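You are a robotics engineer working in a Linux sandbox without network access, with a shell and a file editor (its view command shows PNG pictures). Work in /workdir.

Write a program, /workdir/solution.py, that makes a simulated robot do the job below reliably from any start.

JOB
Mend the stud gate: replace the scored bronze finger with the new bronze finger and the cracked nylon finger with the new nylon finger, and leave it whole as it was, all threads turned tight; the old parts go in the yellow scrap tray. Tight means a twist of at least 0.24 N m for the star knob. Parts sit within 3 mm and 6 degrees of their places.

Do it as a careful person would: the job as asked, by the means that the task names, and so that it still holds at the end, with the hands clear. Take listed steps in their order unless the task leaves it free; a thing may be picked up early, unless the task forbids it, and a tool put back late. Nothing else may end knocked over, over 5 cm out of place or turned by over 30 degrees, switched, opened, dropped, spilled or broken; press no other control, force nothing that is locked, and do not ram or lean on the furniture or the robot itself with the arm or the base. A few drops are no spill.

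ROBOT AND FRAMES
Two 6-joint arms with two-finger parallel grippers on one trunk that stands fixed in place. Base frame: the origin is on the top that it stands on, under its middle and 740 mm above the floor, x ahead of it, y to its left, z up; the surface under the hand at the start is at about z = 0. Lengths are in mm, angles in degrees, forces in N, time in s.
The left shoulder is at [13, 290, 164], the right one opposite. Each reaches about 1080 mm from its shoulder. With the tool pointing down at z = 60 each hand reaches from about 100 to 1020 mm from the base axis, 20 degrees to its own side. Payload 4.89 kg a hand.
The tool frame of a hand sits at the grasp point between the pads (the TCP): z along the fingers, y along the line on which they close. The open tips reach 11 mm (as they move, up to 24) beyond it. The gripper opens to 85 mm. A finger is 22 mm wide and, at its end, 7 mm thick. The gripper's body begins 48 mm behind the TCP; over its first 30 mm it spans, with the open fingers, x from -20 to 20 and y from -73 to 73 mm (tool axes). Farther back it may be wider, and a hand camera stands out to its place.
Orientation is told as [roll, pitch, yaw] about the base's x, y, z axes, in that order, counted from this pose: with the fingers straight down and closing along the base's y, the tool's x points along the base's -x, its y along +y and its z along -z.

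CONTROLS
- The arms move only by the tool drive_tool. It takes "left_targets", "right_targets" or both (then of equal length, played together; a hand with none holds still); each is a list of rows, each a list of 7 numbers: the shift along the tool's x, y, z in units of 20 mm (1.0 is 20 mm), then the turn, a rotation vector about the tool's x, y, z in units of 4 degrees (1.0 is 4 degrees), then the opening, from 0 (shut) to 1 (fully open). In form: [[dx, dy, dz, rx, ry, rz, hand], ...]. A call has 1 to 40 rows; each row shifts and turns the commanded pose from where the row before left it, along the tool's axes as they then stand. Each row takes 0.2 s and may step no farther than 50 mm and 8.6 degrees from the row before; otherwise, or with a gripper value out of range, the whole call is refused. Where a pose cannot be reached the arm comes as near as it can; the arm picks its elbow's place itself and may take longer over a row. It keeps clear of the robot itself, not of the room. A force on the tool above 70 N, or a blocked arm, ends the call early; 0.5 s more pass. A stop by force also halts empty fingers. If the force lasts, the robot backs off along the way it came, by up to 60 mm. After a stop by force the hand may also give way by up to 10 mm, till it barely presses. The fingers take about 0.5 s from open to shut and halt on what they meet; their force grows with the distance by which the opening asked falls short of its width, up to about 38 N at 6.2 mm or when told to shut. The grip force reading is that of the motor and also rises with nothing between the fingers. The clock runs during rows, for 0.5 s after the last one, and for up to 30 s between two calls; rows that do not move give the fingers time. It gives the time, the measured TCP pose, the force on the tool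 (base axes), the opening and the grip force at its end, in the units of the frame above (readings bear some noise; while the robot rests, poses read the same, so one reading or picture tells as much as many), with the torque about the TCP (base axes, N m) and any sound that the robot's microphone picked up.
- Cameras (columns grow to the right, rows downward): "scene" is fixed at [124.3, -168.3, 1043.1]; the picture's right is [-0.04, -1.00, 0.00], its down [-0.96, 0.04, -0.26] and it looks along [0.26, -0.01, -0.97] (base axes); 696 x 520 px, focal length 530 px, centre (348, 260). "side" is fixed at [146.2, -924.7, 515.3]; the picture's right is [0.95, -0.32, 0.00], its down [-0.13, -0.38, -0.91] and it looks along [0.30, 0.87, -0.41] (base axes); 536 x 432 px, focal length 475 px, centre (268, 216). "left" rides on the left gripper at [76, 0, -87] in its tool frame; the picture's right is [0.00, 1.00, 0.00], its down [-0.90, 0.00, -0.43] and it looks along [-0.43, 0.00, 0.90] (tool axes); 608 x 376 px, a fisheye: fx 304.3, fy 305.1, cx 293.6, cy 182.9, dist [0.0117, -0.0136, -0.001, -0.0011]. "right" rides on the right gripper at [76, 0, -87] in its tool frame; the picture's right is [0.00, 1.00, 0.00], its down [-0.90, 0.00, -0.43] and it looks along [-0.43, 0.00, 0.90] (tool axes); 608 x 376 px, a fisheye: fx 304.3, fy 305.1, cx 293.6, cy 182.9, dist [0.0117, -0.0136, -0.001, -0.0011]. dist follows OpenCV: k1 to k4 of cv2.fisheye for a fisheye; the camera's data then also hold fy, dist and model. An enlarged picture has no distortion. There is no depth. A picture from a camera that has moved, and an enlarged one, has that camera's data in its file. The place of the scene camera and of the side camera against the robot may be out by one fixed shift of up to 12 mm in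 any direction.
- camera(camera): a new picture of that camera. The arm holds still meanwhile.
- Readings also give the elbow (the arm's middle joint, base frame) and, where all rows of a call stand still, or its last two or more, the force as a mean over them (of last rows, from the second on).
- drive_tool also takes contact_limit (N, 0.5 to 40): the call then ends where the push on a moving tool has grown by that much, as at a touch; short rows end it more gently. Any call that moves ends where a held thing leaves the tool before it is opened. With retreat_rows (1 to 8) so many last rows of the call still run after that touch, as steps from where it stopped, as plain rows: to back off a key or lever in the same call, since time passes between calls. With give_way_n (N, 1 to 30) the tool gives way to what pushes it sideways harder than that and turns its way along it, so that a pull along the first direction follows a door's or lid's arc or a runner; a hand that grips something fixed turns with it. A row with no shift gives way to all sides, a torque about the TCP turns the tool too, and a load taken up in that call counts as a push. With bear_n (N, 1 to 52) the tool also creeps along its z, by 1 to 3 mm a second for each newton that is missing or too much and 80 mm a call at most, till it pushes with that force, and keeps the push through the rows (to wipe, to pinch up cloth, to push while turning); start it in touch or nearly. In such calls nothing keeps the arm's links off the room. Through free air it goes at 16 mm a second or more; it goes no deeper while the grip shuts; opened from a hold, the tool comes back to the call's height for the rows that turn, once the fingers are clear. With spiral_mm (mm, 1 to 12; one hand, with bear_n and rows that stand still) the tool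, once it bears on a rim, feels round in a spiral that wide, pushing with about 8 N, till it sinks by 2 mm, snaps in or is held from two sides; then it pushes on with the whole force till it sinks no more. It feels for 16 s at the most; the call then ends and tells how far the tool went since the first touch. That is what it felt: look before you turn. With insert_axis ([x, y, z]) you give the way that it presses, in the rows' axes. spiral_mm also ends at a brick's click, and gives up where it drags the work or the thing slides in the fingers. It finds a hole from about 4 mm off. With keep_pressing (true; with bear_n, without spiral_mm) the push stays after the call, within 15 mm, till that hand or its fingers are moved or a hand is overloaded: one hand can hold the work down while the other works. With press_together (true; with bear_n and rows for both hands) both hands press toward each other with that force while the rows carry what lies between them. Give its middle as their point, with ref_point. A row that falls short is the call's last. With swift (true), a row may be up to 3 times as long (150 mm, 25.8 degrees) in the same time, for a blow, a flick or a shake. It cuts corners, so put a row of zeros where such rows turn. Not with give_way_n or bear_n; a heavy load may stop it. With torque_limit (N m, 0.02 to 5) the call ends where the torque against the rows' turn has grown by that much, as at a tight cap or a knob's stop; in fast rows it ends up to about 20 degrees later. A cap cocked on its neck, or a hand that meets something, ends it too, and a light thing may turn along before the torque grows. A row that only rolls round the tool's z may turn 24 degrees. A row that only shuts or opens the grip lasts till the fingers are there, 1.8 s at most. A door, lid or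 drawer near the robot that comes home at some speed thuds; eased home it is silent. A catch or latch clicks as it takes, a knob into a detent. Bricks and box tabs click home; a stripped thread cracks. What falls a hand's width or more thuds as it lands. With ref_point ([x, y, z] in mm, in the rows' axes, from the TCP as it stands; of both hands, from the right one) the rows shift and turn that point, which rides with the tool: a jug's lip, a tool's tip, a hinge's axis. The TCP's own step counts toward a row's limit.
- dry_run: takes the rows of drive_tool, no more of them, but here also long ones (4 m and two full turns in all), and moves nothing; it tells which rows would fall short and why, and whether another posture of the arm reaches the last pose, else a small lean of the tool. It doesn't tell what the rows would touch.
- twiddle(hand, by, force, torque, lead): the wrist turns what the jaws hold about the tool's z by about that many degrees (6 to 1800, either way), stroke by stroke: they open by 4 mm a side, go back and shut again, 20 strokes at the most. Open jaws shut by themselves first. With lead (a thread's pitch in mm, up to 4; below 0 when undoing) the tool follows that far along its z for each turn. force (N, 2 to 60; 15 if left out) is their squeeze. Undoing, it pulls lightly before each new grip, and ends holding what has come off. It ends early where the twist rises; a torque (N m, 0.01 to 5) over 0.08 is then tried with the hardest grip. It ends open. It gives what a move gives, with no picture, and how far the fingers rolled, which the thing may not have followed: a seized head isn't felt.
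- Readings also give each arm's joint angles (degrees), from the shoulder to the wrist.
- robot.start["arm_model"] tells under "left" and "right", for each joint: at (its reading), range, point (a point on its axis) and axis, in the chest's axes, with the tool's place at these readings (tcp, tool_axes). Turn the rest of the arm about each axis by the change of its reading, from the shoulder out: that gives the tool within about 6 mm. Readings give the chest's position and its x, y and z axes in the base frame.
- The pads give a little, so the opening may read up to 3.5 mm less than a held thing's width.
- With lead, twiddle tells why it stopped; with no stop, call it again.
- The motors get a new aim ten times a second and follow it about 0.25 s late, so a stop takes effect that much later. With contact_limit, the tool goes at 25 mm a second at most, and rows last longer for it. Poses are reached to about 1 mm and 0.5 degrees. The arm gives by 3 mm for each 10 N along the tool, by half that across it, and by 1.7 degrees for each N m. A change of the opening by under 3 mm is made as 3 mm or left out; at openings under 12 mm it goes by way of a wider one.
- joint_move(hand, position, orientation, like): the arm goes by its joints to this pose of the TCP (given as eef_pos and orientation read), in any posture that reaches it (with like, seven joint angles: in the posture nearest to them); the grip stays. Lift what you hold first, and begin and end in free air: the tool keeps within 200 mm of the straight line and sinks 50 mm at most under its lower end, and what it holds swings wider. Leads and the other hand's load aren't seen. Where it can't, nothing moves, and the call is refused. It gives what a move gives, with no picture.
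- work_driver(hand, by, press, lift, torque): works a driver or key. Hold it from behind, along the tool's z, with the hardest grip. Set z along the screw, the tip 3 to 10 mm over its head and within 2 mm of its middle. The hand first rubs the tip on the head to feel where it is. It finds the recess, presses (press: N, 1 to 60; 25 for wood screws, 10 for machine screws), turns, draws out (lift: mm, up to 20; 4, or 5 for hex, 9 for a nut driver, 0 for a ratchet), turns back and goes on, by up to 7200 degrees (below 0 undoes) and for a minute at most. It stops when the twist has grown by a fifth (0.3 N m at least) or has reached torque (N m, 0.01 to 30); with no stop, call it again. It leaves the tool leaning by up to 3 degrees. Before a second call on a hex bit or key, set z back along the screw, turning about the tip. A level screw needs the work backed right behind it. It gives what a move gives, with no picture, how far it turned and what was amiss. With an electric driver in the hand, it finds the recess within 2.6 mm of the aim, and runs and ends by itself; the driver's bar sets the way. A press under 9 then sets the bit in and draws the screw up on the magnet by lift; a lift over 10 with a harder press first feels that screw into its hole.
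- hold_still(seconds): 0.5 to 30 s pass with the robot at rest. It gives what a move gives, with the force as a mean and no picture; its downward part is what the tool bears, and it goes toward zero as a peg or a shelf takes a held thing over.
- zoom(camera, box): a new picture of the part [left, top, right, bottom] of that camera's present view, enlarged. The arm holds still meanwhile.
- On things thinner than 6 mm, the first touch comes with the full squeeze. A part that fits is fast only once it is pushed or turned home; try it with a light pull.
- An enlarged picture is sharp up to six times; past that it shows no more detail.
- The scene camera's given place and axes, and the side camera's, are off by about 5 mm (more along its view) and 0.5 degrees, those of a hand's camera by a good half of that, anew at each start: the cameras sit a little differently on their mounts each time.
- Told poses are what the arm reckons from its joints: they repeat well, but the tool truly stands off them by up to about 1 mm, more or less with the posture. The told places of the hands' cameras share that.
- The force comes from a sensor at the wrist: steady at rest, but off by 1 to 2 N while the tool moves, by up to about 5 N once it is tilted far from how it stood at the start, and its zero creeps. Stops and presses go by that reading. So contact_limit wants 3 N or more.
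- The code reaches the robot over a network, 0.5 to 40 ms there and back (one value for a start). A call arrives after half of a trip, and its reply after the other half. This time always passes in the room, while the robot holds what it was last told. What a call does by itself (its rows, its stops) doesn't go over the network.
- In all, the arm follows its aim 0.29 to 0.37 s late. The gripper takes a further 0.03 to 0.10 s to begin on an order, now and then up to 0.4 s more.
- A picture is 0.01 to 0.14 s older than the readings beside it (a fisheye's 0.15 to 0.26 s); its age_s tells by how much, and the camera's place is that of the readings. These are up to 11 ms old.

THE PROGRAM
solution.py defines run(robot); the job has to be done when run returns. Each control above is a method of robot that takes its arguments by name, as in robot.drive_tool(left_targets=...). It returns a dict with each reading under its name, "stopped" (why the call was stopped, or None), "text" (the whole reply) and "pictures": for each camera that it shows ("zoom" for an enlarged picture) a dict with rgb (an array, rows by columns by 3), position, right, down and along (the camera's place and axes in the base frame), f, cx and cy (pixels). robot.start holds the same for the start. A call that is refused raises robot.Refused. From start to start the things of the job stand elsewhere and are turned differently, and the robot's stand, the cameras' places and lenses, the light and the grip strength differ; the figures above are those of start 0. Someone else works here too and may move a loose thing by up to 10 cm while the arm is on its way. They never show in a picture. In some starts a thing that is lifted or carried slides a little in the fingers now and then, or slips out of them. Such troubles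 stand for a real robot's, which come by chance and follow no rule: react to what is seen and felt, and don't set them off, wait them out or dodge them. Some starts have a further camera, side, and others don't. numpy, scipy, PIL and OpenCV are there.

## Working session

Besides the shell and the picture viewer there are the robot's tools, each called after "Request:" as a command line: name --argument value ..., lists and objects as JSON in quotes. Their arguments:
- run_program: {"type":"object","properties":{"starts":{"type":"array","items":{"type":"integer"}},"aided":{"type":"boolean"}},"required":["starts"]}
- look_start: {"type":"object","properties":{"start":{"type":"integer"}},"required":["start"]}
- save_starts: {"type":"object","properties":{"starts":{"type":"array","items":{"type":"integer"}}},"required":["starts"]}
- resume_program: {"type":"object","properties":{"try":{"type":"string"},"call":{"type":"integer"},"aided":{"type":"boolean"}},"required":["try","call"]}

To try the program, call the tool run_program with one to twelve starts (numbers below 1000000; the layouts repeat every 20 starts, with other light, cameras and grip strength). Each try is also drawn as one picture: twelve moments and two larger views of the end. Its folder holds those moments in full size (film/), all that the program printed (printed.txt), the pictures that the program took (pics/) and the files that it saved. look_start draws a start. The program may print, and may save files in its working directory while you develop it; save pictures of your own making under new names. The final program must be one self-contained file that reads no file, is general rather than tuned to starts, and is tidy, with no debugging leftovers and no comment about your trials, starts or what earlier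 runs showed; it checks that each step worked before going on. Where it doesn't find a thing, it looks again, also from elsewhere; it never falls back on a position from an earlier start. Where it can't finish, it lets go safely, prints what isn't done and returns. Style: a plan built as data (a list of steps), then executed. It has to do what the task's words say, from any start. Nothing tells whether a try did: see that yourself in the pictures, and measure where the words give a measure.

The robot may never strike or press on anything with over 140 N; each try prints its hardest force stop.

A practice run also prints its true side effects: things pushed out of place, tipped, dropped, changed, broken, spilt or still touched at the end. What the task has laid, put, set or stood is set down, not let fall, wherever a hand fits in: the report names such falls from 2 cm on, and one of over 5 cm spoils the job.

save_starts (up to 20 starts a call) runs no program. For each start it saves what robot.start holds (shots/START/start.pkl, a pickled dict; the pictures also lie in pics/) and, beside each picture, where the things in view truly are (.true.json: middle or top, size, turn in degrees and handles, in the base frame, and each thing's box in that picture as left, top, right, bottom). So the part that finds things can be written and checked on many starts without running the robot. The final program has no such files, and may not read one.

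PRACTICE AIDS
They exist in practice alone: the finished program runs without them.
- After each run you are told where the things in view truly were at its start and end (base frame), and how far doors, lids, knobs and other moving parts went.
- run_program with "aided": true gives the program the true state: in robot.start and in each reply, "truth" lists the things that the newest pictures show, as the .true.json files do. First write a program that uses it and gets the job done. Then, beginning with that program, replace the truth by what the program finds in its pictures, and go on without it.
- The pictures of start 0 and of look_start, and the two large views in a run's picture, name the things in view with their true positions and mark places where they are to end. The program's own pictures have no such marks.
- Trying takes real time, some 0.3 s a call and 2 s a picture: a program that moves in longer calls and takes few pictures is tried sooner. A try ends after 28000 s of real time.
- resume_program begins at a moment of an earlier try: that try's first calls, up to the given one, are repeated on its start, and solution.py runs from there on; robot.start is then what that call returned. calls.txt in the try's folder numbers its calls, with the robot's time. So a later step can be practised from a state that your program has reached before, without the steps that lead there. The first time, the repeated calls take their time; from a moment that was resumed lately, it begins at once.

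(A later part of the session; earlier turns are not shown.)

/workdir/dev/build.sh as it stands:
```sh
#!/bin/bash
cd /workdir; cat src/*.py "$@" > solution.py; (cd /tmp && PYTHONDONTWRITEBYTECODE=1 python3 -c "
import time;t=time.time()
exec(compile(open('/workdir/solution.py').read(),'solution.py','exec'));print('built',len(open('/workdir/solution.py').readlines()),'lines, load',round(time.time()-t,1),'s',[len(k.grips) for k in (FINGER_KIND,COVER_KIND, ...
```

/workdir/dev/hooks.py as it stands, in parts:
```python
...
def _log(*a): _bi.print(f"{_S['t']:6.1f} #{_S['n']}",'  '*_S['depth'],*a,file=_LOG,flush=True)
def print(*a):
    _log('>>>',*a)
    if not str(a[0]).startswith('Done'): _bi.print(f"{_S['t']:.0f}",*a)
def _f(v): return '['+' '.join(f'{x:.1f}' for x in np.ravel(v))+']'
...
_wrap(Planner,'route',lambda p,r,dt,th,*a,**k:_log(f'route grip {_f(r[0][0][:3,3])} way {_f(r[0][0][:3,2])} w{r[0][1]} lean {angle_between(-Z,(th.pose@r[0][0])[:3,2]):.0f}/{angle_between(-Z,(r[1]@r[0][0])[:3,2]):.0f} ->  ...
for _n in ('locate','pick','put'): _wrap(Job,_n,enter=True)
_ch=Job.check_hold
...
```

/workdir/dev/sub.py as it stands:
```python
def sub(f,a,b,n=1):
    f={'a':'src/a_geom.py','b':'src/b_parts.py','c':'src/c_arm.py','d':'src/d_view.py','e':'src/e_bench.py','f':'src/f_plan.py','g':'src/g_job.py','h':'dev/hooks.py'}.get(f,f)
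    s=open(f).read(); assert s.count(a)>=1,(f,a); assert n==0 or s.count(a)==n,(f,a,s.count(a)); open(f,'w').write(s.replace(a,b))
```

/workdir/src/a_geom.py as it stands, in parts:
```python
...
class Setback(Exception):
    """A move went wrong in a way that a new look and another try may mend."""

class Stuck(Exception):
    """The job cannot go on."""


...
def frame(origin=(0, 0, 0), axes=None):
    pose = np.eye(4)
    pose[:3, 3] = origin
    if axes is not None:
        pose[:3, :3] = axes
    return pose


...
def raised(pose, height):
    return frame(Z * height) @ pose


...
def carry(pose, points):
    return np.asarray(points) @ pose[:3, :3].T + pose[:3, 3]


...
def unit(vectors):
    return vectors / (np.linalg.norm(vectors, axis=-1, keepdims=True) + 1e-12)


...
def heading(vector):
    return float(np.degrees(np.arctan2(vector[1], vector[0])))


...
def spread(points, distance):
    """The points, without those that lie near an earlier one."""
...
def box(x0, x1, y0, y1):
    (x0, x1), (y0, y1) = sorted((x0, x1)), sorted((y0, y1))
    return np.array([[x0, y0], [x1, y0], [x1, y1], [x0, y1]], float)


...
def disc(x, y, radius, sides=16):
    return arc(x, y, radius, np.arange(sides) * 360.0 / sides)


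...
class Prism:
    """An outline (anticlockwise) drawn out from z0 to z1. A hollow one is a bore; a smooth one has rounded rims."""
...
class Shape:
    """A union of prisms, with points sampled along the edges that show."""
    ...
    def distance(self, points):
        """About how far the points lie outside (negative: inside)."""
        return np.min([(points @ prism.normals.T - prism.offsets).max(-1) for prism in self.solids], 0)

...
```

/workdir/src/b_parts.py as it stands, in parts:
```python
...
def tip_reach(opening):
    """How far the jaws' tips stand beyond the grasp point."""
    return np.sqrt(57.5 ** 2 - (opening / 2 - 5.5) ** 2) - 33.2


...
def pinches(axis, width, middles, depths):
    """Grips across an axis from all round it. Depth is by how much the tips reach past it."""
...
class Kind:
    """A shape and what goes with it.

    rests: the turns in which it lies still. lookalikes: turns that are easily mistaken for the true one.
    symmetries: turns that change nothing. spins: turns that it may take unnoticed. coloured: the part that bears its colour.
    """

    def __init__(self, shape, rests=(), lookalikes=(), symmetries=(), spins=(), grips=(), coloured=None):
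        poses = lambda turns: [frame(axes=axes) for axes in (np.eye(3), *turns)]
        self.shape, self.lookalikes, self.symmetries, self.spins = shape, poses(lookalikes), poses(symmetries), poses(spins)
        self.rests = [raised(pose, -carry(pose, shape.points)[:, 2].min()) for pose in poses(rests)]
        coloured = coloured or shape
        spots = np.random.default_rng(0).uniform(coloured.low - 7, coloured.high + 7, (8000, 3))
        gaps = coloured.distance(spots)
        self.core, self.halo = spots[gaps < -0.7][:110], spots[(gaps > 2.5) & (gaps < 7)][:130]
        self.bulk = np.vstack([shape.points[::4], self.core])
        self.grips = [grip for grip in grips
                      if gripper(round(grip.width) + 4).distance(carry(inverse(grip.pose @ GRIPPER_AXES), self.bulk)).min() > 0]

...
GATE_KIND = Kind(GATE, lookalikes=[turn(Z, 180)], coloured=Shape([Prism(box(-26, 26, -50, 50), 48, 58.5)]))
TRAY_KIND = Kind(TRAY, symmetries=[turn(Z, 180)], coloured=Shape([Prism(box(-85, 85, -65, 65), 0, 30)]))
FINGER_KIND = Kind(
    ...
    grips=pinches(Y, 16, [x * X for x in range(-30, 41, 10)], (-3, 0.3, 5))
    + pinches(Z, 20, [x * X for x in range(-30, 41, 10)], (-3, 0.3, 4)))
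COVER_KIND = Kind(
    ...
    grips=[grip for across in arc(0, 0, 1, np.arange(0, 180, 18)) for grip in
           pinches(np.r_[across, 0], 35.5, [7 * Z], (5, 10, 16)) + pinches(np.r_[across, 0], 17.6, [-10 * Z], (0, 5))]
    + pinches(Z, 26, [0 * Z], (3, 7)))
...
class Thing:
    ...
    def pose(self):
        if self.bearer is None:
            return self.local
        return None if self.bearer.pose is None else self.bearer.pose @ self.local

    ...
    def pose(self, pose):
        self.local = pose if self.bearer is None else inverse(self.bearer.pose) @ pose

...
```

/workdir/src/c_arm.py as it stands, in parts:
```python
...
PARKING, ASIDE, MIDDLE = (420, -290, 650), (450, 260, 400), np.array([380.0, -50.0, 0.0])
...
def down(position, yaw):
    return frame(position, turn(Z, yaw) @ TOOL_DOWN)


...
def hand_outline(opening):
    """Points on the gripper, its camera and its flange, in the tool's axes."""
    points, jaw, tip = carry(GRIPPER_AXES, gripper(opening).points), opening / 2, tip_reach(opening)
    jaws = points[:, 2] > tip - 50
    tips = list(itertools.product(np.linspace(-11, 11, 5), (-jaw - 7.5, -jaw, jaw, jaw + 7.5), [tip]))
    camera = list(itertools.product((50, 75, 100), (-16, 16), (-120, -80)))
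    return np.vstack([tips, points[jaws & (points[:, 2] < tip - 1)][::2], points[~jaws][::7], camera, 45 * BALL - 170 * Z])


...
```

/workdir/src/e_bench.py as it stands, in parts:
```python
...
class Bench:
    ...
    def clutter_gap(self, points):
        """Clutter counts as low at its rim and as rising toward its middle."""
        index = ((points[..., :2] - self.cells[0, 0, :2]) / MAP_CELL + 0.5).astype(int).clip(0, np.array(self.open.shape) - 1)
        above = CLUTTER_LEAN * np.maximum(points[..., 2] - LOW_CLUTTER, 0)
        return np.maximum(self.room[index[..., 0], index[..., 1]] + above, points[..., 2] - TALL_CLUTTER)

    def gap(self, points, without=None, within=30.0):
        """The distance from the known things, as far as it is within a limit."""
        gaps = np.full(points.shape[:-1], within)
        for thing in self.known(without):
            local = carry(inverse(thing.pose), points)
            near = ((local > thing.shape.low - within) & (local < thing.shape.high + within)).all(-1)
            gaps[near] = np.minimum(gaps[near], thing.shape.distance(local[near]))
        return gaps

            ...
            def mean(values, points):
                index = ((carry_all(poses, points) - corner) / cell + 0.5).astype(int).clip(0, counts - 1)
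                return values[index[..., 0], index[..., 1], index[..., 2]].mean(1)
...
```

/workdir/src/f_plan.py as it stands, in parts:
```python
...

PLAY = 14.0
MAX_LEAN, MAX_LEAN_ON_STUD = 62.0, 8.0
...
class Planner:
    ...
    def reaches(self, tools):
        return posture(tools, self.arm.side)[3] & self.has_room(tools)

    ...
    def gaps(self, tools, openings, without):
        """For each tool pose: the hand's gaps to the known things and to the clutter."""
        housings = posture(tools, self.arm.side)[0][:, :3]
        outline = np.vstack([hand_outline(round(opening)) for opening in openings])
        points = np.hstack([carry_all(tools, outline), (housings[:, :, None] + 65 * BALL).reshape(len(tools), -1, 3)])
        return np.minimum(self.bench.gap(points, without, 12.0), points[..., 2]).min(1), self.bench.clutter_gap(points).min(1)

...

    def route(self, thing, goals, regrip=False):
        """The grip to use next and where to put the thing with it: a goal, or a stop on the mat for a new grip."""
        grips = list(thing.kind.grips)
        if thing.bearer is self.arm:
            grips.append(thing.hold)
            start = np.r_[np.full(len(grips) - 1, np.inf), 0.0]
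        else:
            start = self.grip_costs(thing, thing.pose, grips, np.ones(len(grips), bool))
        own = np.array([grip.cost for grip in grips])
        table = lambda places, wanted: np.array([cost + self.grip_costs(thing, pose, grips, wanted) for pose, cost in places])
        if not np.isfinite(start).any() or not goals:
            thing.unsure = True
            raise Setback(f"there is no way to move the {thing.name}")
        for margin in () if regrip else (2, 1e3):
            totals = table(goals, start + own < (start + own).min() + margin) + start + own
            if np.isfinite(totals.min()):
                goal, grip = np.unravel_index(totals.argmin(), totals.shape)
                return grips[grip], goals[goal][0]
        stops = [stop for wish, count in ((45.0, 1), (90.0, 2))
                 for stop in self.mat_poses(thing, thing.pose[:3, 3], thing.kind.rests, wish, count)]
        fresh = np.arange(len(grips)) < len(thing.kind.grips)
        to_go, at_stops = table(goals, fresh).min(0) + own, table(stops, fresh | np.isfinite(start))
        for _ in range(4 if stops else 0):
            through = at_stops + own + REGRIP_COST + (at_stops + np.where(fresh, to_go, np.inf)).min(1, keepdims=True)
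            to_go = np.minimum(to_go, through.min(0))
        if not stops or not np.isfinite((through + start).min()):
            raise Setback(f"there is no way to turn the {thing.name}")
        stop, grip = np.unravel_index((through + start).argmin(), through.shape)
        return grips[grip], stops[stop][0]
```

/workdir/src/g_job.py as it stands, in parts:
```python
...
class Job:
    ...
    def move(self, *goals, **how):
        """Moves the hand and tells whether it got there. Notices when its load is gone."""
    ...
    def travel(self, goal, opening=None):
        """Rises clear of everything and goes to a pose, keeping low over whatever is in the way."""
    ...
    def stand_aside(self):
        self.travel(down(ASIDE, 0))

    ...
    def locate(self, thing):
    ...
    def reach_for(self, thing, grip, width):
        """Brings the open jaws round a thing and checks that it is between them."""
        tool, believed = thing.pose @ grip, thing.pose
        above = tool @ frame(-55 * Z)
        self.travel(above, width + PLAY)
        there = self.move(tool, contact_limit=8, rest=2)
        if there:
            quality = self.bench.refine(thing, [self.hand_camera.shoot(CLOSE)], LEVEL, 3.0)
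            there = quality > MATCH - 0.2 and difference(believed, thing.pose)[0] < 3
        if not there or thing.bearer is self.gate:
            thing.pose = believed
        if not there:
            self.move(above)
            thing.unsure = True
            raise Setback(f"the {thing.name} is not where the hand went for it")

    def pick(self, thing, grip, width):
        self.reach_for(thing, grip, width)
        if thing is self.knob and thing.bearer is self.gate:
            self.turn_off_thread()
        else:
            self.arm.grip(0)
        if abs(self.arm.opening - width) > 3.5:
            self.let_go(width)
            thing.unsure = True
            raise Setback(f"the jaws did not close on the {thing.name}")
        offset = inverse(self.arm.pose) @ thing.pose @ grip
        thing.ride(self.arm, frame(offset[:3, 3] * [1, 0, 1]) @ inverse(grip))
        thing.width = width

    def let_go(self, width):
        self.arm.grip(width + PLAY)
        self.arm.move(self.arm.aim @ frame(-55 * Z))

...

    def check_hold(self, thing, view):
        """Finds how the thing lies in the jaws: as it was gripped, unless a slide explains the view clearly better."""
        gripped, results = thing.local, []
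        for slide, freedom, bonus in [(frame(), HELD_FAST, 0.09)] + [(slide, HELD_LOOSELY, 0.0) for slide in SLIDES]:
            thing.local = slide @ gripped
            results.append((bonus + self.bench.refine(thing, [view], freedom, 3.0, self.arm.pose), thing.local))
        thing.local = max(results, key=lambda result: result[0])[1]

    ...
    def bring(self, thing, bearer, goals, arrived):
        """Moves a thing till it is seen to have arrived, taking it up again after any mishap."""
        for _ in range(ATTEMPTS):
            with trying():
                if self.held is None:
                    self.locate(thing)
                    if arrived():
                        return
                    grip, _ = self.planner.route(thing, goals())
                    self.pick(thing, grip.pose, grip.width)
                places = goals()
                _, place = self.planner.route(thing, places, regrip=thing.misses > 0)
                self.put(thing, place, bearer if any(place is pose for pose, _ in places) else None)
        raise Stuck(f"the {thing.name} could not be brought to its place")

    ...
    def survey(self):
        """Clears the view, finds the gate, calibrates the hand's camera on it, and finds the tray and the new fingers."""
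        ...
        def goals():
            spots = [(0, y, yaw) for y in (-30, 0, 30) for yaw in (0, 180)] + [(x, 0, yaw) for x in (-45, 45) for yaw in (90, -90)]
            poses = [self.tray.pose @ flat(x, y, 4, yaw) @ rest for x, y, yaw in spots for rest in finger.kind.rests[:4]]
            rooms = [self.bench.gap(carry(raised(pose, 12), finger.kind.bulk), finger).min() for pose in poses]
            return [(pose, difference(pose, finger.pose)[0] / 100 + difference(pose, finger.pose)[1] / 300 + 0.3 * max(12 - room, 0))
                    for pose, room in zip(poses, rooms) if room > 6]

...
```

Request:
run_program --starts '[12,13,17,18]' --aided true

```text
start 12: the program ran to its end; ended at 995 s after 348 calls; force stops 0; side effects: none; picture: runs/023_start12/film.png
truly, at the start (base frame, mm): new bronze finger middle [362.0, 2.0, 10.0], turned -161.0 degrees; new nylon finger middle [154.0, -111.0, 10.0], turned -24.0 degrees; gate cover middle [280.0, -130.0, 48.0], turned -90.0 degrees; star knob middle [280.0, -130.0, 72.0], turned -90.0 degrees; scored bronze finger middle [271.0, -104.0, 40.0], turned -90.0 degrees; cracked nylon finger middle [271.0, -156.0, 40.0], turned -90.0 degrees; gate scrap top [295.0, -335.0, 4.0], turned -90.0 degrees; stud gate leaflet middle [546.0, -201.0, 133.0], turned -87.0 degrees; orange valve middle [335.0, -535.0, 24.0], turned -89.0 degrees; red valve middle [335.0, -593.0, 24.0], turned -87.0 degrees; yellow valve middle [335.0, -651.0, 24.0], turned -85.0 degrees; yellow scrap tray middle [295.0, -335.0, 15.0], turned -90.0 degrees; white valve middle [213.0, -535.0, 24.0], turned -95.0 degrees
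truly, at the end (base frame, mm): new bronze finger middle [271.0, -104.0, 40.0], turned -90.0 degrees; new nylon finger middle [270.0, -156.0, 40.0], turned -90.0 degrees; gate cover middle [280.0, -130.0, 48.0], turned -90.0 degrees; star knob middle [280.0, -130.0, 72.0], turned -105.0 degrees; scored bronze finger middle [295.0, -305.0, 14.0], turned -90.0 degrees; cracked nylon finger middle [295.0, -365.0, 14.0], turned -90.0 degrees; gate scrap top [295.0, -335.0, 4.0], turned -90.0 degrees; tape measure middle [420.0, 293.0, 33.0], turned -85.0 degrees
328 Trying again: the star knob slipped out of the hand.
397 Trying again: there is no way to move the star knob.
615 Trying again: the gate cover slipped out of the hand.
683 Trying again: the star knob slipped out of the hand.
763 Trying again: the star knob slipped out of the hand.

start 13: the program ran to its end; ended at 1120 s after 411 calls; force stops 2, the hardest at 94 N; side effects: air orange was pushed out of place; gate scrap was pushed out of place; gate old bronze was dropped, not set down; gate scrap was dropped, not set down; picture: runs/023_start13/film.png
truly, at the start (base frame, mm): new bronze finger middle [367.0, 255.0, 10.0], turned -140.0 degrees; new nylon finger middle [176.0, 14.0, 10.0], turned -113.0 degrees; gate cover middle [330.0, -80.0, 48.0], turned -90.0 degrees; star knob middle [330.0, -80.0, 72.0], turned -90.0 degrees; scored bronze finger middle [320.0, -54.0, 40.0], turned -90.0 degrees; cracked nylon finger middle [320.0, -106.0, 40.0], turned -90.0 degrees; gate scrap top [345.0, -285.0, 4.0], turned -90.0 degrees; stud gate leaflet middle [612.0, 57.0, 133.0], turned -109.0 degrees; orange valve middle [385.0, -485.0, 24.0], turned -89.0 degrees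; red valve middle [385.0, -543.0, 24.0], turned -87.0 degrees; yellow valve middle [385.0, -601.0, 24.0], turned -85.0 degrees; tape measure middle [470.0, 343.0, 33.0], turned -85.0 degrees; valve island leaflet middle [584.0, -830.0, 133.0], turned -90.0 degrees; yellow scrap tray middle [345.0, -285.0, 15.0], turned -90.0 degrees
truly, at the end (base frame, mm): new bronze finger middle [367.0, 255.0, 10.0], turned -140.0 degrees; new nylon finger middle [176.0, 14.0, 10.0], turned -113.0 degrees; gate cover middle [245.0, 129.0, 10.0], turned -90.0 degrees; star knob middle [366.0, 68.0, 13.0], turned 6.0 degrees; scored bronze finger middle [248.0, -170.0, 8.0], turned 148.0 degrees; cracked nylon finger middle [320.0, -106.0, 40.0], turned -90.0 degrees; gate scrap top [220.0, -287.0, 4.0], turned -80.0 degrees; tape measure middle [470.0, 343.0, 33.0], turned -85.0 degrees
328 Trying again: the star knob slipped out of the hand.
484 Trying again: the scored bronze finger slipped out of the hand.
513 Trying again: the scored bronze finger is not where the hand went for it.
543 Trying again: the scored bronze finger is not where the hand went for it.
572 Trying again: the scored bronze finger is not where the hand went for it.
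602 Trying again: the scored bronze finger is not where the hand went for it.
632 Trying again: the scored bronze finger is not where the hand went for it.
661 Trying again: the scored bronze finger is not where the hand went for it.
691 Trying again: the scored bronze finger is not where the hand went for it.
924 Trying again: the scrap tray is not where it was.
988 Trying again: the scored bronze finger is not where the hand went for it.
1020 Trying again: the scored bronze finger is not where the hand went for it.
1054 Trying again: the scored bronze finger is not where the hand went for it.
1084 Trying again: the scored bronze finger is not where the hand went for it.
1113 Trying again: the scored bronze finger is not where the hand went for it.
1113 Stopped: the scored bronze finger could not be brought to its place. Not done: put the scored bronze finger in the scrap tray; fit the new bronze finger; put the cracked nylon finger in the scrap tray; fit the new nylon finger; see that the new bronze finger is still in its slot; put the cover back; screw the star knob on tight; see that the scored bronze finger is still in the tray; see that the cracked nylon finger is still in the tray; take the hand clear

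start 17: the program ran to its end; ended at 854 s after 305 calls; force stops 0; side effects: gate scrap tipped; gate scrap was pushed out of place; gate scrap is still touched; gate old bronze was dropped, not set down; picture: runs/023_start17/film.png
truly, at the start (base frame, mm): new bronze finger middle [392.0, -86.0, 10.0], turned 88.0 degrees; new nylon finger middle [279.0, -47.0, 10.0], turned -85.0 degrees; gate cover middle [330.0, -180.0, 48.0], turned -90.0 degrees; star knob middle [330.0, -180.0, 72.0], turned -90.0 degrees; scored bronze finger middle [321.0, -154.0, 40.0], turned -90.0 degrees; cracked nylon finger middle [321.0, -206.0, 40.0], turned -90.0 degrees; gate scrap top [345.0, -385.0, 4.0], turned -90.0 degrees; orange valve middle [385.0, -585.0, 24.0], turned -89.0 degrees; red valve middle [385.0, -643.0, 24.0], turned -87.0 degrees; white valve middle [263.0, -585.0, 24.0], turned -95.0 degrees; green valve middle [263.0, -643.0, 24.0], turned -93.0 degrees; yellow valve middle [385.0, -701.0, 24.0], turned -85.0 degrees; yellow scrap tray middle [345.0, -385.0, 15.0], turned -90.0 degrees; blue valve middle [263.0, -701.0, 24.0], turned -91.0 degrees; stud gate leaflet middle [614.0, -72.0, 133.0], turned -106.0 degrees; tape measure middle [470.0, 243.0, 33.0], turned -85.0 degrees
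truly, at the end (base frame, mm): new bronze finger middle [392.0, -86.0, 10.0], turned 88.0 degrees; new nylon finger middle [279.0, -47.0, 10.0], turned -85.0 degrees; gate cover middle [311.0, 26.0, 10.0], turned -91.0 degrees; star knob middle [412.0, -7.0, 13.0], turned -29.0 degrees; scored bronze finger middle [200.0, -173.0, 8.0], turned -102.0 degrees; cracked nylon finger middle [321.0, -206.0, 40.0], turned -90.0 degrees; gate scrap top [186.0, -231.0, 73.0], turned -84.0 degrees; tape measure middle [470.0, 243.0, 33.0], turned -85.0 degrees
327 Trying again: the star knob slipped out of the hand.
486 Trying again: the gate cover slipped out of the hand.
535 Trying again: the scored bronze finger slipped out of the hand.
564 Trying again: the scored bronze finger is not where the hand went for it.
592 Trying again: the scored bronze finger is not where the hand went for it.
845 Stopped: the scrap tray is nowhere to be seen. Not done: put the scored bronze finger in the scrap tray; fit the new bronze finger; put the cracked nylon finger in the scrap tray; fit the new nylon finger; see that the new bronze finger is still in its slot; put the cover back; screw the star knob on tight; see that the scored bronze finger is still in the tray; see that the cracked nylon finger is still in the tray; take the hand clear

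start 18: the program ran to its end; ended at 1198 s after 425 calls; force stops 0; side effects: none; picture: runs/023_start18/film.png
truly, at the start (base frame, mm): new bronze finger middle [344.0, 113.0, 10.0], turned -57.0 degrees; new nylon finger middle [177.0, -4.0, 10.0], turned 22.0 degrees; gate cover middle [330.0, -80.0, 48.0], turned -90.0 degrees; star knob middle [330.0, -80.0, 72.0], turned -90.0 degrees; scored bronze finger middle [321.0, -54.0, 40.0], turned -90.0 degrees; cracked nylon finger middle [321.0, -106.0, 40.0], turned -90.0 degrees; gate scrap top [345.0, -285.0, 4.0], turned -90.0 degrees; stud gate leaflet middle [593.0, -125.0, 133.0], turned -104.0 degrees; tape measure middle [469.0, 343.0, 33.0], turned -85.0 degrees; orange valve middle [385.0, -485.0, 24.0], turned -89.0 degrees; red valve middle [385.0, -543.0, 24.0], turned -87.0 degrees; yellow valve middle [385.0, -601.0, 24.0], turned -85.0 degrees; valve island leaflet middle [584.0, -830.0, 133.0], turned -90.0 degrees
truly, at the end (base frame, mm): new bronze finger middle [320.0, -54.0, 40.0], turned -90.0 degrees; new nylon finger middle [320.0, -106.0, 40.0], turned -90.0 degrees; gate cover middle [330.0, -80.0, 48.0], turned 90.0 degrees; star knob middle [330.0, -80.0, 72.0], turned 115.0 degrees; scored bronze finger middle [345.0, -256.0, 14.0], turned -90.0 degrees; cracked nylon finger middle [345.0, -315.0, 14.0], turned -90.0 degrees; gate scrap top [345.0, -285.0, 4.0], turned -90.0 degrees; tape measure middle [469.0, 343.0, 33.0], turned -85.0 degrees
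369 Trying again: the gate cover slipped out of the hand.
602 Trying again: the gate cover slipped out of the hand.
678 Trying again: the star knob slipped out of the hand.
731 Trying again: the star knob slipped out of the hand.
788 Trying again: the star knob slipped out of the hand.
849 Trying again: the star knob slipped out of the hand.
928 Trying again: the star knob slipped out of the hand.
```

```bash
cd /workdir; for s in 13 17; do echo == $s; sed -n '/STRESS drop scored/,$p' runs/023_start$s/log.txt | cut -c1-230 | sed 's/scored bronze finger/sbf/; s/stopped in row/row/; s/the force on the tool changed by as much/contact/' | head -$((s==13?22:30)); done; sed -n '/ 691.* >>>/,$p' runs/023_start13/log.txt | cut -c1-230 | sed 's/scored bronze finger/sbf/; s/stopped in row/row/; s/the force on the tool changed by as much/contact/' | head -24
```

```text
== 13
 475.0 #137    STRESS drop sbf at [326.1 -93.5 94.8] up [-0.0 0.0 1.0]
 483.5 #143  >>> Trying again: the sbf slipped out of the hand.
 483.5 #143  locate sbf
 495.0 #149    search sbf at [328.4 -113.2 0.0] q=0.96 [280.3 -217.7 8.0] yaw 6.8 up [0.0 -57.3 0.0] TRUE d[0.3 1.3 0.0] yaw 95 tilt 90 6.3s
 507.4 #153    refine sbf x2 q=0.95 col=0.88 [280.3 -217.6 8.0] yaw 7.0 up [0.0 -57.3 -0.0] TRUE d[0.3 1.4 0.0] yaw 95 tilt 90 0.1s
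 507.4 #153  route grip [-0.0 -23.8 0.0] way [0.0 1.0 0.0] w20 lean 0/0 -> [345.6 -254.0 12.0] yaw 0 up [-0.0 -1.0 0.0] 0.2s
 507.4 #153  pick sbf
 512.5 #155    drive_tool {'contact_limit': 8} -> row 2 (left hand): contact [279.8, -218.3, 53.2] op 34.0 F [0.0, 0.2, 2.4] T [-0.12, -0.12, 0.01]
 513.4 #156  >>> Trying again: the sbf is not where the hand went for it.
 513.4 #156  locate sbf
 524.8 #162    search sbf at [280.3 -217.6 0.0] q=0.96 [280.4 -217.6 8.0] yaw 7.0 up [0.0 -57.3 -0.0] TRUE d[0.4 1.4 0.0] yaw 95 tilt 90 6.4s
 536.8 #166    refine sbf x2 q=0.91 col=0.86 [280.2 -217.5 8.0] yaw 6.9 up [0.0 -57.3 -0.0] TRUE d[0.2 1.5 0.0] yaw 95 tilt 90 0.1s
 536.8 #166  route grip [-0.0 -23.8 0.0] way [0.0 1.0 0.0] w20 lean 0/0 -> [345.6 -254.0 12.0] yaw 0 up [-0.0 -1.0 0.0] 0.2s
 536.8 #166  pick sbf
 541.9 #168    drive_tool {'contact_limit': 8} -> row 2 (left hand): contact [280.4, -217.6, 53.2] op 33.6 F [0.1, 0.7, 0.9] T [-0.07, -0.07, 0.0]
 542.7 #169  >>> Trying again: the sbf is not where the hand went for it.
 542.7 #169  locate sbf
 554.2 #175    search sbf at [280.2 -217.5 0.0] q=0.96 [280.1 -217.6 8.0] yaw 6.9 up [0.0 -57.3 -0.0] TRUE d[0.1 1.4 0.0] yaw 95 tilt 90 6.8s
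 566.5 #179    refine sbf x2 q=0.93 col=0.86 [280.3 -217.8 8.0] yaw 7.0 up [0.0 -57.3 -0.0] TRUE d[0.3 1.2 0.0] yaw 95 tilt 90 0.1s
 566.5 #179  route grip [-0.0 -23.8 0.0] way [0.0 1.0 0.0] w20 lean 0/0 -> [345.6 -254.0 12.0] yaw 0 up [-0.0 -1.0 0.0] 0.2s
 566.5 #179  pick sbf
 571.6 #181    drive_tool {'contact_limit': 8} -> row 2 (left hand): contact [280.8, -218.1, 53.2] op 34.0 F [-0.5, 0.7, 1.1] T [-0.13, -0.09, -0.01]
== 17
 526.5 #161    STRESS drop sbf at [337.0 -293.0 54.0] up [-0.0 0.0 1.0]
 534.7 #167  >>> Trying again: the sbf slipped out of the hand.
 534.7 #167  locate sbf
 546.0 #173    search sbf at [340.0 -313.8 0.0] q=0.91 [328.8 -305.3 8.0] yaw -3.5 up [-0.0 -57.3 -0.0] TRUE d[-0.2 0.7 0.0] yaw 266 tilt 90 6.5s
 557.8 #177    refine sbf x2 q=0.90 col=0.90 [328.8 -305.2 8.0] yaw -3.5 up [-0.0 -57.3 -0.0] TRUE d[-0.2 0.8 0.0] yaw 266 tilt 90 0.2s
 557.8 #177  route grip [10.0 -23.8 0.0] way [0.0 1.0 0.0] w20 lean 0/0 -> [344.7 -354.0 12.0] yaw 0 up [-0.0 -1.0 -0.0] 0.3s
 557.8 #177  pick sbf
 562.6 #179    drive_tool {'contact_limit': 8} -> row 2 (left hand): contact [339.3, -306.4, 52.1] op 34.0 F [-0.2, 0.3, -0.2] T [-0.04, -0.02, -0.02]
 563.5 #180  >>> Trying again: the sbf is not where the hand went for it.
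 563.5 #180  locate sbf
 574.5 #186    search sbf at [328.8 -305.2 0.0] q=0.91 [329.0 -305.2 8.0] yaw -3.3 up [-0.0 -57.3 0.0] TRUE d[-0.0 0.8 -0.0] yaw 266 tilt 90 6.4s
 586.3 #190    refine sbf x2 q=0.88 col=0.87 [329.0 -305.3 8.0] yaw -3.4 up [0.0 -57.3 0.0] TRUE d[0.0 0.7 0.0] yaw 266 tilt 90 0.2s
 586.3 #190  route grip [10.0 -23.8 0.0] way [0.0 1.0 0.0] w20 lean 0/0 -> [344.7 -354.0 12.0] yaw 0 up [-0.0 -1.0 -0.0] 0.2s
 586.3 #190  pick sbf
 591.1 #192    drive_tool {'contact_limit': 8} -> row 2 (left hand): contact [339.2, -306.3, 51.0] op 34.0 F [-0.3, 0.7, -0.3] T [-0.09, -0.04, 0.0]
 591.9 #193  >>> Trying again: the sbf is not where the hand went for it.
 591.9 #193  locate sbf
 603.0 #199    search sbf at [329.0 -305.3 0.0] q=0.88 [328.8 -305.2 8.0] yaw -3.2 up [0.0 -57.3 0.0] TRUE d[-0.2 0.8 0.0] yaw -83 tilt 90 6.6s
 615.0 #203    refine sbf x2 q=0.83 col=0.81 [328.9 -305.3 8.0] yaw -3.4 up [0.0 -57.3 0.0] TRUE d[-0.1 0.7 0.0] yaw -83 tilt 90 0.1s
 615.0 #203  route grip [10.0 -23.8 0.0] way [0.0 1.0 0.0] w20 lean 0/0 -> [344.7 -354.0 12.0] yaw 0 up [-0.0 -1.0 -0.0] 0.3s
 615.0 #203  pick sbf
 620.6 #206    refine sbf x1 q=0.95 col=0.88 [329.0 -305.1 8.0] yaw -3.3 up [0.0 -57.3 0.0] TRUE d[0.0 0.9 0.0] yaw 266 tilt 90 0.0s
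 626.7 #207  route grip [10.3 -24.1 0.0] way [0.0 1.0 0.0] w20 lean 0/0 -> [344.7 -354.0 12.0] yaw 0 up [-0.0 -1.0 -0.0] 0.2s
 626.7 #207  put sbf scrap tray
 631.1 #210    hold [344.2 -353.6 28.6] yaw -2.3 up [0.0 -57.3 0.2] TRUE d[-0.8 -0.6 0.6] yaw 189 tilt 90
 631.1 #210    hold change [0.1 0.6 -0.1] axis tilt [-0.0 0.0 2.5] rot [-0.0 -0.0 2.5]
 631.1 #210    refine scrap tray x1 q=0.26 col=0.74 [358.6 -388.3 -0.0] yaw -0.2 up [-0.0 -0.0 57.3] 0.0s
 631.1 #210    locate scrap tray
 633.5 #212      refine scrap tray x1 q=0.06 col=0.41 [342.0 -385.7 -0.0] yaw -0.1 up [-0.0 -0.0 57.3] 0.0s
 644.1 #218      search scrap tray at [344.8 -384.0 -0.0] q=0.13 [324.5 -596.3 0.0] yaw -24.2 up [-0.0 0.0 57.3] 1.7s
```

```bash
cd /workdir; cat > /tmp/e8.py <<'EOF'
exec(open('dev/sub.py').read())
sub('a','''class Stuck(Exception):''','''class Wedged(Setback):
    """The jaws have no room to take a thing where it lies."""


class Stuck(Exception):''')
sub('b','''symmetries: turns that change nothing. spins: turns that it may take unnoticed. coloured: the part that bears its colour.
''','''symmetries: turns that change nothing. spins: turns that it may take unnoticed. coloured: the part that bears its colour.
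    berth: an extra gap that the hand leaves it, for thin walls.
''')
sub('b','grips=(), coloured=None):','grips=(), coloured=None, berth=0.0):')
sub('b','''        coloured = coloured or shape
''','''        coloured, self.berth = coloured or shape, berth
''')
sub('b','coloured=Shape([Prism(box(-85, 85, -65, 65), 0, 30)]))','coloured=Shape([Prism(box(-85, 85, -65, 65), 0, 30)]), berth=3.0)')
sub('b','pinches(np.r_[across, 0], 35.5,','pinches(np.r_[across, 0], 36,')
sub('b','[x * X for x in range(-30, 41, 10)], (-3, 0.3, 4)','[x * X for x in range(-40, 41, 10)], (-3, 0.3, 4)')
sub('c','points[jaws & (points[:, 2] < tip - 1)][::2]','points[jaws & (points[:, 2] < tip - 1)]')
sub('e','def gap(self, points, without=None, within=30.0):','def gap(self, points, without=None, within=30.0, berths=False):')
sub('e','thing.shape.distance(local[near]))','thing.shape.distance(local[near]) - berths * thing.kind.berth)')
sub('f','self.bench.gap(points, without, 12.0), points','self.bench.gap(points, without, 12.0, True), points')
sub('f','''        return np.minimum(self.bench.gap(points, without, 12.0, True), points[..., 2]).min(1), self.bench.clutter_gap(points).min(1)
''','''        hard = np.minimum(self.bench.gap(points, without, 12.0, berths=True), points[..., 2])
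        return hard.min(1), self.bench.clutter_gap(points).min(1)
''')
sub('f','''        if not np.isfinite(start).any() or not goals:
            thing.unsure = True
            raise Setback(f"there is no way to move the {thing.name}")
''','''        if not goals:
            raise Setback(f"there is no place for the {thing.name}")
        if not np.isfinite(start).any():
            raise Wedged(f"there is no way to take the {thing.name}")
''')
sub('f','raise Setback(f"there is no way to turn','raise Wedged(f"there is no way to turn')
sub('f','''    def route(self''','''    def drag(self, thing):
        """Where the shut jaws can press on a thing, and the shift along the bench that frees it best."""
        bulk, core = carry(thing.pose, thing.kind.bulk), carry(thing.pose, thing.kind.core)
        shifts = np.c_[disc(0, 0, DRAG, 12), np.zeros(12)]
        moved = bulk[bulk[:, 2] > bulk[:, 2].min() + 3] + np.multiply.outer(shifts, [0.25, 0.5, 1]).transpose(0, 2, 1)[:, :, None]
        room = np.minimum(self.bench.gap(moved, thing), self.bench.clutter_gap(moved))
        gains = room.min(2).mean(1) + 0.3 * room.mean((1, 2)) + 0.03 * shifts @ unit(MIDDLE - core.mean(0))
        spots = spread(sorted(core, key=lambda point: np.linalg.norm((point - core.mean(0))[:2])), 9)[:6]
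        for shift, spot in itertools.product(shifts[np.argsort(-gains)[:3]], spots):
            top = bulk[np.linalg.norm((bulk - spot)[:, :2], axis=1) < 13, 2].max()
            for yaw in (0, -90, -45, 45):
                tool = down([*spot[:2], top + tip_reach(0)], heading(thing.pose[:3, 0]) % 90 + yaw)
                tools = np.array([tool, frame(shift) @ tool])
                if self.reaches(tools).all() and min(map(np.min, self.gaps(tools, [0], thing))) > 0:
                    return tool, shift
        raise Setback(f"there is no way to free the {thing.name}")

    def route(self''')
sub('f','PLAY = 14.0','PLAY, DRAG = 14.0, 28.0')
sub('g','''        if not there:
            self.move(above)
            thing.unsure = True
''','''        if not there:
            thing.unsure, thing.misses = True, thing.misses + bool(self.arm.stopped)
            self.move(above)
''')
sub('g','''        if abs(self.arm.opening - width) > 3.5:
            self.let_go(width)
            thing.unsure = True
''','''        if not -3.5 < self.arm.opening - width < 1.5:
            self.let_go(width)
            thing.unsure, thing.misses = True, thing.misses + 1
''')
sub('g','''        thing.width = width

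''','''        thing.width, thing.misses = width, 0

''')
sub('g','''    def check_hold(''','''    def drag_free(self, thing):
        """Presses lightly on a thing that cannot be gripped where it lies, and slides it toward open space."""
        thing.unsure, thing.misses = True, 0
        if thing.bearer is self.gate:
            return
        tool, shift = self.planner.drag(thing)
        self.travel(raised(tool, 25), 0)
        self.move(raised(tool, -5), contact_limit=5)
        pressed = raised(self.arm.aim, -2)
        self.move(pressed, rest=2)
        self.move(frame(shift) @ pressed, contact_limit=15, rest=1)
        self.move(raised(self.arm.aim, 30))

    def take(self, thing, goals):
        try:
            if thing.misses > 1:
                raise Wedged(f"the {thing.name} is hard to get at")
            grip, _ = self.planner.route(thing, goals)
        except Wedged:
            self.drag_free(thing)
            raise
        self.pick(thing, grip.pose, grip.width)

    def check_hold(''')
sub('g','''                    grip, _ = self.planner.route(thing, goals())
                    self.pick(thing, grip.pose, grip.width)
''','''                    self.take(thing, goals())
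''')
sub('h',"for _n in ('locate','pick','put')","for _n in ('locate','pick','put','drag_free')")
EOF
python3 /tmp/e8.py; cat > dev/t_drag.py <<'EOF'

def _t(robot):
    job=Job(robot); job.survey()
    for th in (*job.new,):
        b=th.pose; tool,shift=job.planner.drag(th); _log('plan',_f(tool[:3,3]),_f(shift))
        job.drag_free(th); job.locate(th); print(th.name,'moved',_f(th.pose[:3,3]-b[:3,3]),'wanted',_f(shift))
    job.stand_aside()
_run=_t
EOF
dev/build.sh dev/hooks.py dev/t_drag.py
```

```text
0 built 1428 lines, load 2.5 s [2336, 884, 2056] 173
```

Request:
run_program --starts '[17]' --aided true

```text
start 17: the program ran to its end; ended at 194 s after 87 calls; force stops 0; side effects: none; picture: runs/024_start17/film.png
truly, at the start (base frame, mm): new bronze finger middle [392.0, -86.0, 10.0], turned 88.0 degrees; new nylon finger middle [279.0, -47.0, 10.0], turned -85.0 degrees; gate cover middle [330.0, -180.0, 48.0], turned -90.0 degrees; star knob middle [330.0, -180.0, 72.0], turned -90.0 degrees; scored bronze finger middle [321.0, -154.0, 40.0], turned -90.0 degrees; cracked nylon finger middle [321.0, -206.0, 40.0], turned -90.0 degrees; gate scrap top [345.0, -385.0, 4.0], turned -90.0 degrees; orange valve middle [385.0, -585.0, 24.0], turned -89.0 degrees; red valve middle [385.0, -643.0, 24.0], turned -87.0 degrees; white valve middle [263.0, -585.0, 24.0], turned -95.0 degrees; green valve middle [263.0, -643.0, 24.0], turned -93.0 degrees; yellow valve middle [385.0, -701.0, 24.0], turned -85.0 degrees; yellow scrap tray middle [345.0, -385.0, 15.0], turned -90.0 degrees; blue valve middle [263.0, -701.0, 24.0], turned -91.0 degrees; stud gate leaflet middle [614.0, -72.0, 133.0], turned -106.0 degrees; tape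 measure middle [470.0, 243.0, 33.0], turned -85.0 degrees
truly, at the end (base frame, mm): new bronze finger middle [416.0, -72.0, 10.0], turned 88.0 degrees; new nylon finger middle [279.0, -20.0, 10.0], turned -86.0 degrees; gate cover middle [330.0, -180.0, 48.0], turned -90.0 degrees; star knob middle [330.0, -180.0, 72.0], turned -90.0 degrees; scored bronze finger middle [321.0, -154.0, 40.0], turned -90.0 degrees; cracked nylon finger middle [321.0, -206.0, 40.0], turned -90.0 degrees; gate scrap top [345.0, -385.0, 4.0], turned -90.0 degrees; tape measure middle [470.0, 243.0, 33.0], turned -85.0 degrees
153 new bronze finger moved [23.3 13.1 -0.0] wanted [24.2 14.0 0.0]
188 new nylon finger moved [-0.1 26.9 -0.0] wanted [0.0 28.0 0.0]
```

```bash
cd /workdir; sed -i "s/^_CH=.*/_CH={'star knob':.5,'gate cover':.5}; _DEF=.6; _MAXD=2/" dev/stress.py; dev/build.sh dev/hooks.py dev/stress.py
```

```text
0 built 1443 lines, load 2.1 s [2336, 884, 2056] 173
```

Request:
run_program --starts '[13,17,2,5]' --aided true

```text
start 13: the program ran to its end; ended at 927 s after 348 calls; force stops 0; side effects: none; picture: runs/025_start13/film.png
truly, at the start (base frame, mm): new bronze finger middle [367.0, 255.0, 10.0], turned -140.0 degrees; new nylon finger middle [176.0, 14.0, 10.0], turned -113.0 degrees; gate cover middle [330.0, -80.0, 48.0], turned -90.0 degrees; star knob middle [330.0, -80.0, 72.0], turned -90.0 degrees; scored bronze finger middle [320.0, -54.0, 40.0], turned -90.0 degrees; cracked nylon finger middle [320.0, -106.0, 40.0], turned -90.0 degrees; gate scrap top [345.0, -285.0, 4.0], turned -90.0 degrees; stud gate leaflet middle [612.0, 57.0, 133.0], turned -109.0 degrees; orange valve middle [385.0, -485.0, 24.0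], turned -89.0 degrees; red valve middle [385.0, -543.0, 24.0], turned -87.0 degrees; yellow valve middle [385.0, -601.0, 24.0], turned -85.0 degrees; tape measure middle [470.0, 343.0, 33.0], turned -85.0 degrees; valve island leaflet middle [584.0, -830.0, 133.0], turned -90.0 degrees; yellow scrap tray middle [345.0, -285.0, 15.0], turned -90.0 degrees
truly, at the end (base frame, mm): new bronze finger middle [367.0, 255.0, 10.0], turned -140.0 degrees; new nylon finger middle [176.0, 14.0, 10.0], turned -113.0 degrees; gate cover middle [247.0, 136.0, 10.0], turned -123.0 degrees; star knob middle [365.0, 69.0, 13.0], turned 42.0 degrees; scored bronze finger middle [348.0, -214.0, 8.0], turned 171.0 degrees; cracked nylon finger middle [320.0, -106.0, 40.0], turned -90.0 degrees; gate scrap top [347.0, -304.0, 4.0], turned -87.0 degrees; tape measure middle [470.0, 343.0, 33.0], turned -85.0 degrees; stud gate leaflet middle [612.0, 57.0, 133.0], turned -109.0 degrees
331 Trying again: the star knob slipped out of the hand.
371 Trying again: the star knob met something above its place.
423 Trying again: the gate cover slipped out of the hand.
504 Trying again: the gate cover slipped out of the hand.
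556 Trying again: the scored bronze finger slipped out of the hand.
588 Trying again: there is no way to take the scored bronze finger.
630 Trying again: the scored bronze finger slipped out of the hand.
660 Trying again: the scored bronze finger is not where the hand went for it.
686 Trying again: the scored bronze finger is not where the hand went for it.
707 Trying again: there is no way to free the scored bronze finger.
736 Trying again: the scored bronze finger is not where the hand went for it.
764 Trying again: the scored bronze finger is not where the hand went for it.
785 Trying again: there is no way to free the scored bronze finger.
818 Trying again: the scored bronze finger is not where the hand went for it.
847 Trying again: the scored bronze finger is not where the hand went for it.
868 Trying again: there is no way to free the scored bronze finger.
893 Trying again: the scored bronze finger is not where the hand went for it.
920 Trying again: the scored bronze finger is not where the hand went for it.
920 Stopped: the scored bronze finger could not be brought to its place. Not done: put the scored bronze finger in the scrap tray; fit the new bronze finger; put the cracked nylon finger in the scrap tray; fit the new nylon finger; see that the new bronze finger is still in its slot; put the cover back; screw the star knob on tight; see that the scored bronze finger is still in the tray; see that the cracked nylon finger is still in the tray; take the hand clear

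start 17: the program ran to its end; ended at 973 s after 362 calls; force stops 0; side effects: none; picture: runs/025_start17/film.png
truly, at the start (base frame, mm): new bronze finger middle [392.0, -86.0, 10.0], turned 88.0 degrees; new nylon finger middle [279.0, -47.0, 10.0], turned -85.0 degrees; gate cover middle [330.0, -180.0, 48.0], turned -90.0 degrees; star knob middle [330.0, -180.0, 72.0], turned -90.0 degrees; scored bronze finger middle [321.0, -154.0, 40.0], turned -90.0 degrees; cracked nylon finger middle [321.0, -206.0, 40.0], turned -90.0 degrees; gate scrap top [345.0, -385.0, 4.0], turned -90.0 degrees; orange valve middle [385.0, -585.0, 24.0], turned -89.0 degrees; red valve middle [385.0, -643.0, 24.0], turned -87.0 degrees; white valve middle [263.0, -585.0, 24.0], turned -95.0 degrees; green valve middle [263.0, -643.0, 24.0], turned -93.0 degrees; yellow valve middle [385.0, -701.0, 24.0], turned -85.0 degrees; yellow scrap tray middle [345.0, -385.0, 15.0], turned -90.0 degrees; blue valve middle [263.0, -701.0, 24.0], turned -91.0 degrees; stud gate leaflet middle [614.0, -72.0, 133.0], turned -106.0 degrees; tape measure middle [470.0, 243.0, 33.0], turned -85.0 degrees
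truly, at the end (base frame, mm): new bronze finger middle [320.0, -154.0, 40.0], turned -90.0 degrees; new nylon finger middle [321.0, -206.0, 40.0], turned -90.0 degrees; gate cover middle [330.0, -180.0, 48.0], turned -90.0 degrees; star knob middle [375.0, -76.0, 14.0], turned 110.0 degrees; scored bronze finger middle [345.0, -354.0, 14.0], turned -90.0 degrees; cracked nylon finger middle [345.0, -377.0, 12.0], turned 119.0 degrees; gate scrap top [345.0, -385.0, 4.0], turned -90.0 degrees; tape measure middle [470.0, 243.0, 33.0], turned -85.0 degrees; stud gate leaflet middle [594.0, 98.0, 133.0], turned -111.0 degrees
460 Trying again: the cracked nylon finger slipped out of the hand.
571 Trying again: the star knob slipped out of the hand.
960 Stopped: the star knob is nowhere to be seen. Not done: screw the star knob on tight; see that the scored bronze finger is still in the tray; see that the cracked nylon finger is still in the tray; take the hand clear

start 2: the program ran to its end; ended at 1300 s after 500 calls; force stops 0; side effects: none; picture: runs/025_start2/film.png
truly, at the start (base frame, mm): new bronze finger middle [340.0, 182.0, 10.0], turned 126.0 degrees; new nylon finger middle [333.0, 44.0, 10.0], turned 81.0 degrees; gate cover middle [280.0, -130.0, 48.0], turned -90.0 degrees; star knob middle [280.0, -130.0, 72.0], turned -90.0 degrees; scored bronze finger middle [271.0, -104.0, 40.0], turned -90.0 degrees; cracked nylon finger middle [271.0, -156.0, 40.0], turned -90.0 degrees; gate scrap top [295.0, -335.0, 4.0], turned -90.0 degrees; stud gate leaflet middle [584.0, -64.0, 133.0], turned -86.0 degrees; tape measure middle [420.0, 293.0, 33.0], turned -85.0 degrees; orange valve middle [335.0, -535.0, 24.0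], turned -89.0 degrees; red valve middle [335.0, -593.0, 24.0], turned -87.0 degrees; yellow valve middle [335.0, -651.0, 24.0], turned -85.0 degrees
truly, at the end (base frame, mm): new bronze finger middle [270.0, -104.0, 40.0], turned -90.0 degrees; new nylon finger middle [271.0, -156.0, 40.0], turned -90.0 degrees; gate cover middle [280.0, -130.0, 48.0], turned -90.0 degrees; star knob middle [280.0, -130.0, 72.0], turned -103.0 degrees; scored bronze finger middle [294.0, -376.0, 12.0], turned 85.0 degrees; cracked nylon finger middle [319.0, -338.0, 14.0], turned -90.0 degrees; gate scrap top [296.0, -360.0, 4.0], turned -97.0 degrees; tape measure middle [420.0, 293.0, 33.0], turned -85.0 degrees
359 Trying again: the gate cover slipped out of the hand.
421 Trying again: the scored bronze finger slipped out of the hand.
467 Trying again: the scored bronze finger slipped out of the hand.
499 Trying again: the scored bronze finger is not where the hand went for it.
532 Trying again: the scored bronze finger is not where the hand went for it.
564 Trying again: the scored bronze finger is hard to get at.
602 Trying again: the hand did not get to its place.
608 Trying again: the hand did not get to its place.
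684 Trying again: the new bronze finger slipped out of the hand.
767 Trying again: the new bronze finger slipped out of the hand.
833 Trying again: the cracked nylon finger met something above its place.
872 Trying again: the cracked nylon finger slipped out of the hand.
971 Trying again: the gate cover slipped out of the hand.
1013 Trying again: the gate cover slipped out of the hand.

start 5: the program ran to its end; ended at 1192 s after 471 calls; force stops 0; side effects: none; picture: runs/025_start5/film.png
truly, at the start (base frame, mm): new bronze finger middle [351.0, 26.0, 10.0], turned 90.0 degrees; new nylon finger middle [400.0, 177.0, 10.0], turned 123.0 degrees; gate cover middle [330.0, -80.0, 48.0], turned -90.0 degrees; star knob middle [330.0, -80.0, 72.0], turned -90.0 degrees; scored bronze finger middle [321.0, -54.0, 40.0], turned -90.0 degrees; cracked nylon finger middle [321.0, -106.0, 40.0], turned -90.0 degrees; gate scrap top [345.0, -285.0, 4.0], turned -90.0 degrees; yellow scrap tray middle [345.0, -285.0, 15.0], turned -90.0 degrees; stud gate leaflet middle [580.0, 32.0, 133.0], turned -87.0 degrees; orange valve middle [385.0, -485.0, 24.0], turned -89.0 degrees; tape measure middle [469.0, 343.0, 33.0], turned -85.0 degrees; red valve middle [385.0, -543.0, 24.0], turned -87.0 degrees; white valve middle [263.0, -485.0, 24.0], turned -95.0 degrees; yellow valve middle [385.0, -601.0, 24.0], turned -85.0 degrees; green valve middle [263.0, -543.0, 24.0], turned -93.0 degrees
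truly, at the end (base frame, mm): new bronze finger middle [321.0, -54.0, 40.0], turned -90.0 degrees; new nylon finger middle [321.0, -106.0, 40.0], turned -90.0 degrees; gate cover middle [207.0, -70.0, 25.0], turned 20.0 degrees; star knob middle [289.0, 117.0, 13.0], turned 0.0 degrees; scored bronze finger middle [345.0, -257.0, 14.0], turned -90.0 degrees; cracked nylon finger middle [345.0, -314.0, 14.0], turned -87.0 degrees; gate scrap top [346.0, -286.0, 4.0], turned -90.0 degrees; tape measure middle [469.0, 343.0, 33.0], turned -85.0 degrees; stud gate leaflet middle [580.0, 32.0, 133.0], turned -87.0 degrees
386 Trying again: the scored bronze finger slipped out of the hand.
432 Trying again: the scored bronze finger slipped out of the hand.
463 Trying again: there is no way to take the scored bronze finger.
569 Trying again: the cracked nylon finger slipped out of the hand.
622 Trying again: the new nylon finger slipped out of the hand.
699 Trying again: the gate cover slipped out of the hand.
742 Trying again: the gate cover slipped out of the hand.
795 Trying again: the gate cover slipped out of the hand.
834 Trying again: the gate cover is not where the hand went for it.
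868 Trying again: the gate cover is not where the hand went for it.
902 Trying again: the gate cover is not where the hand went for it.
939 Trying again: the gate cover is not where the hand went for it.
973 Trying again: the gate cover is not where the hand went for it.
1007 Trying again: the gate cover is not where the hand went for it.
1045 Trying again: the gate cover is not where the hand went for it.
1078 Trying again: the gate cover is not where the hand went for it.
1113 Trying again: the gate cover is not where the hand went for it.
1151 Trying again: the gate cover is not where the hand went for it.
1186 Trying again: the gate cover is not where the hand went for it.
1186 Stopped: the gate cover could not be brought to its place. Not done: put the cover back; screw the star knob on tight; see that the scored bronze finger is still in the tray; see that the cracked nylon finger is still in the tray; take the hand clear
```

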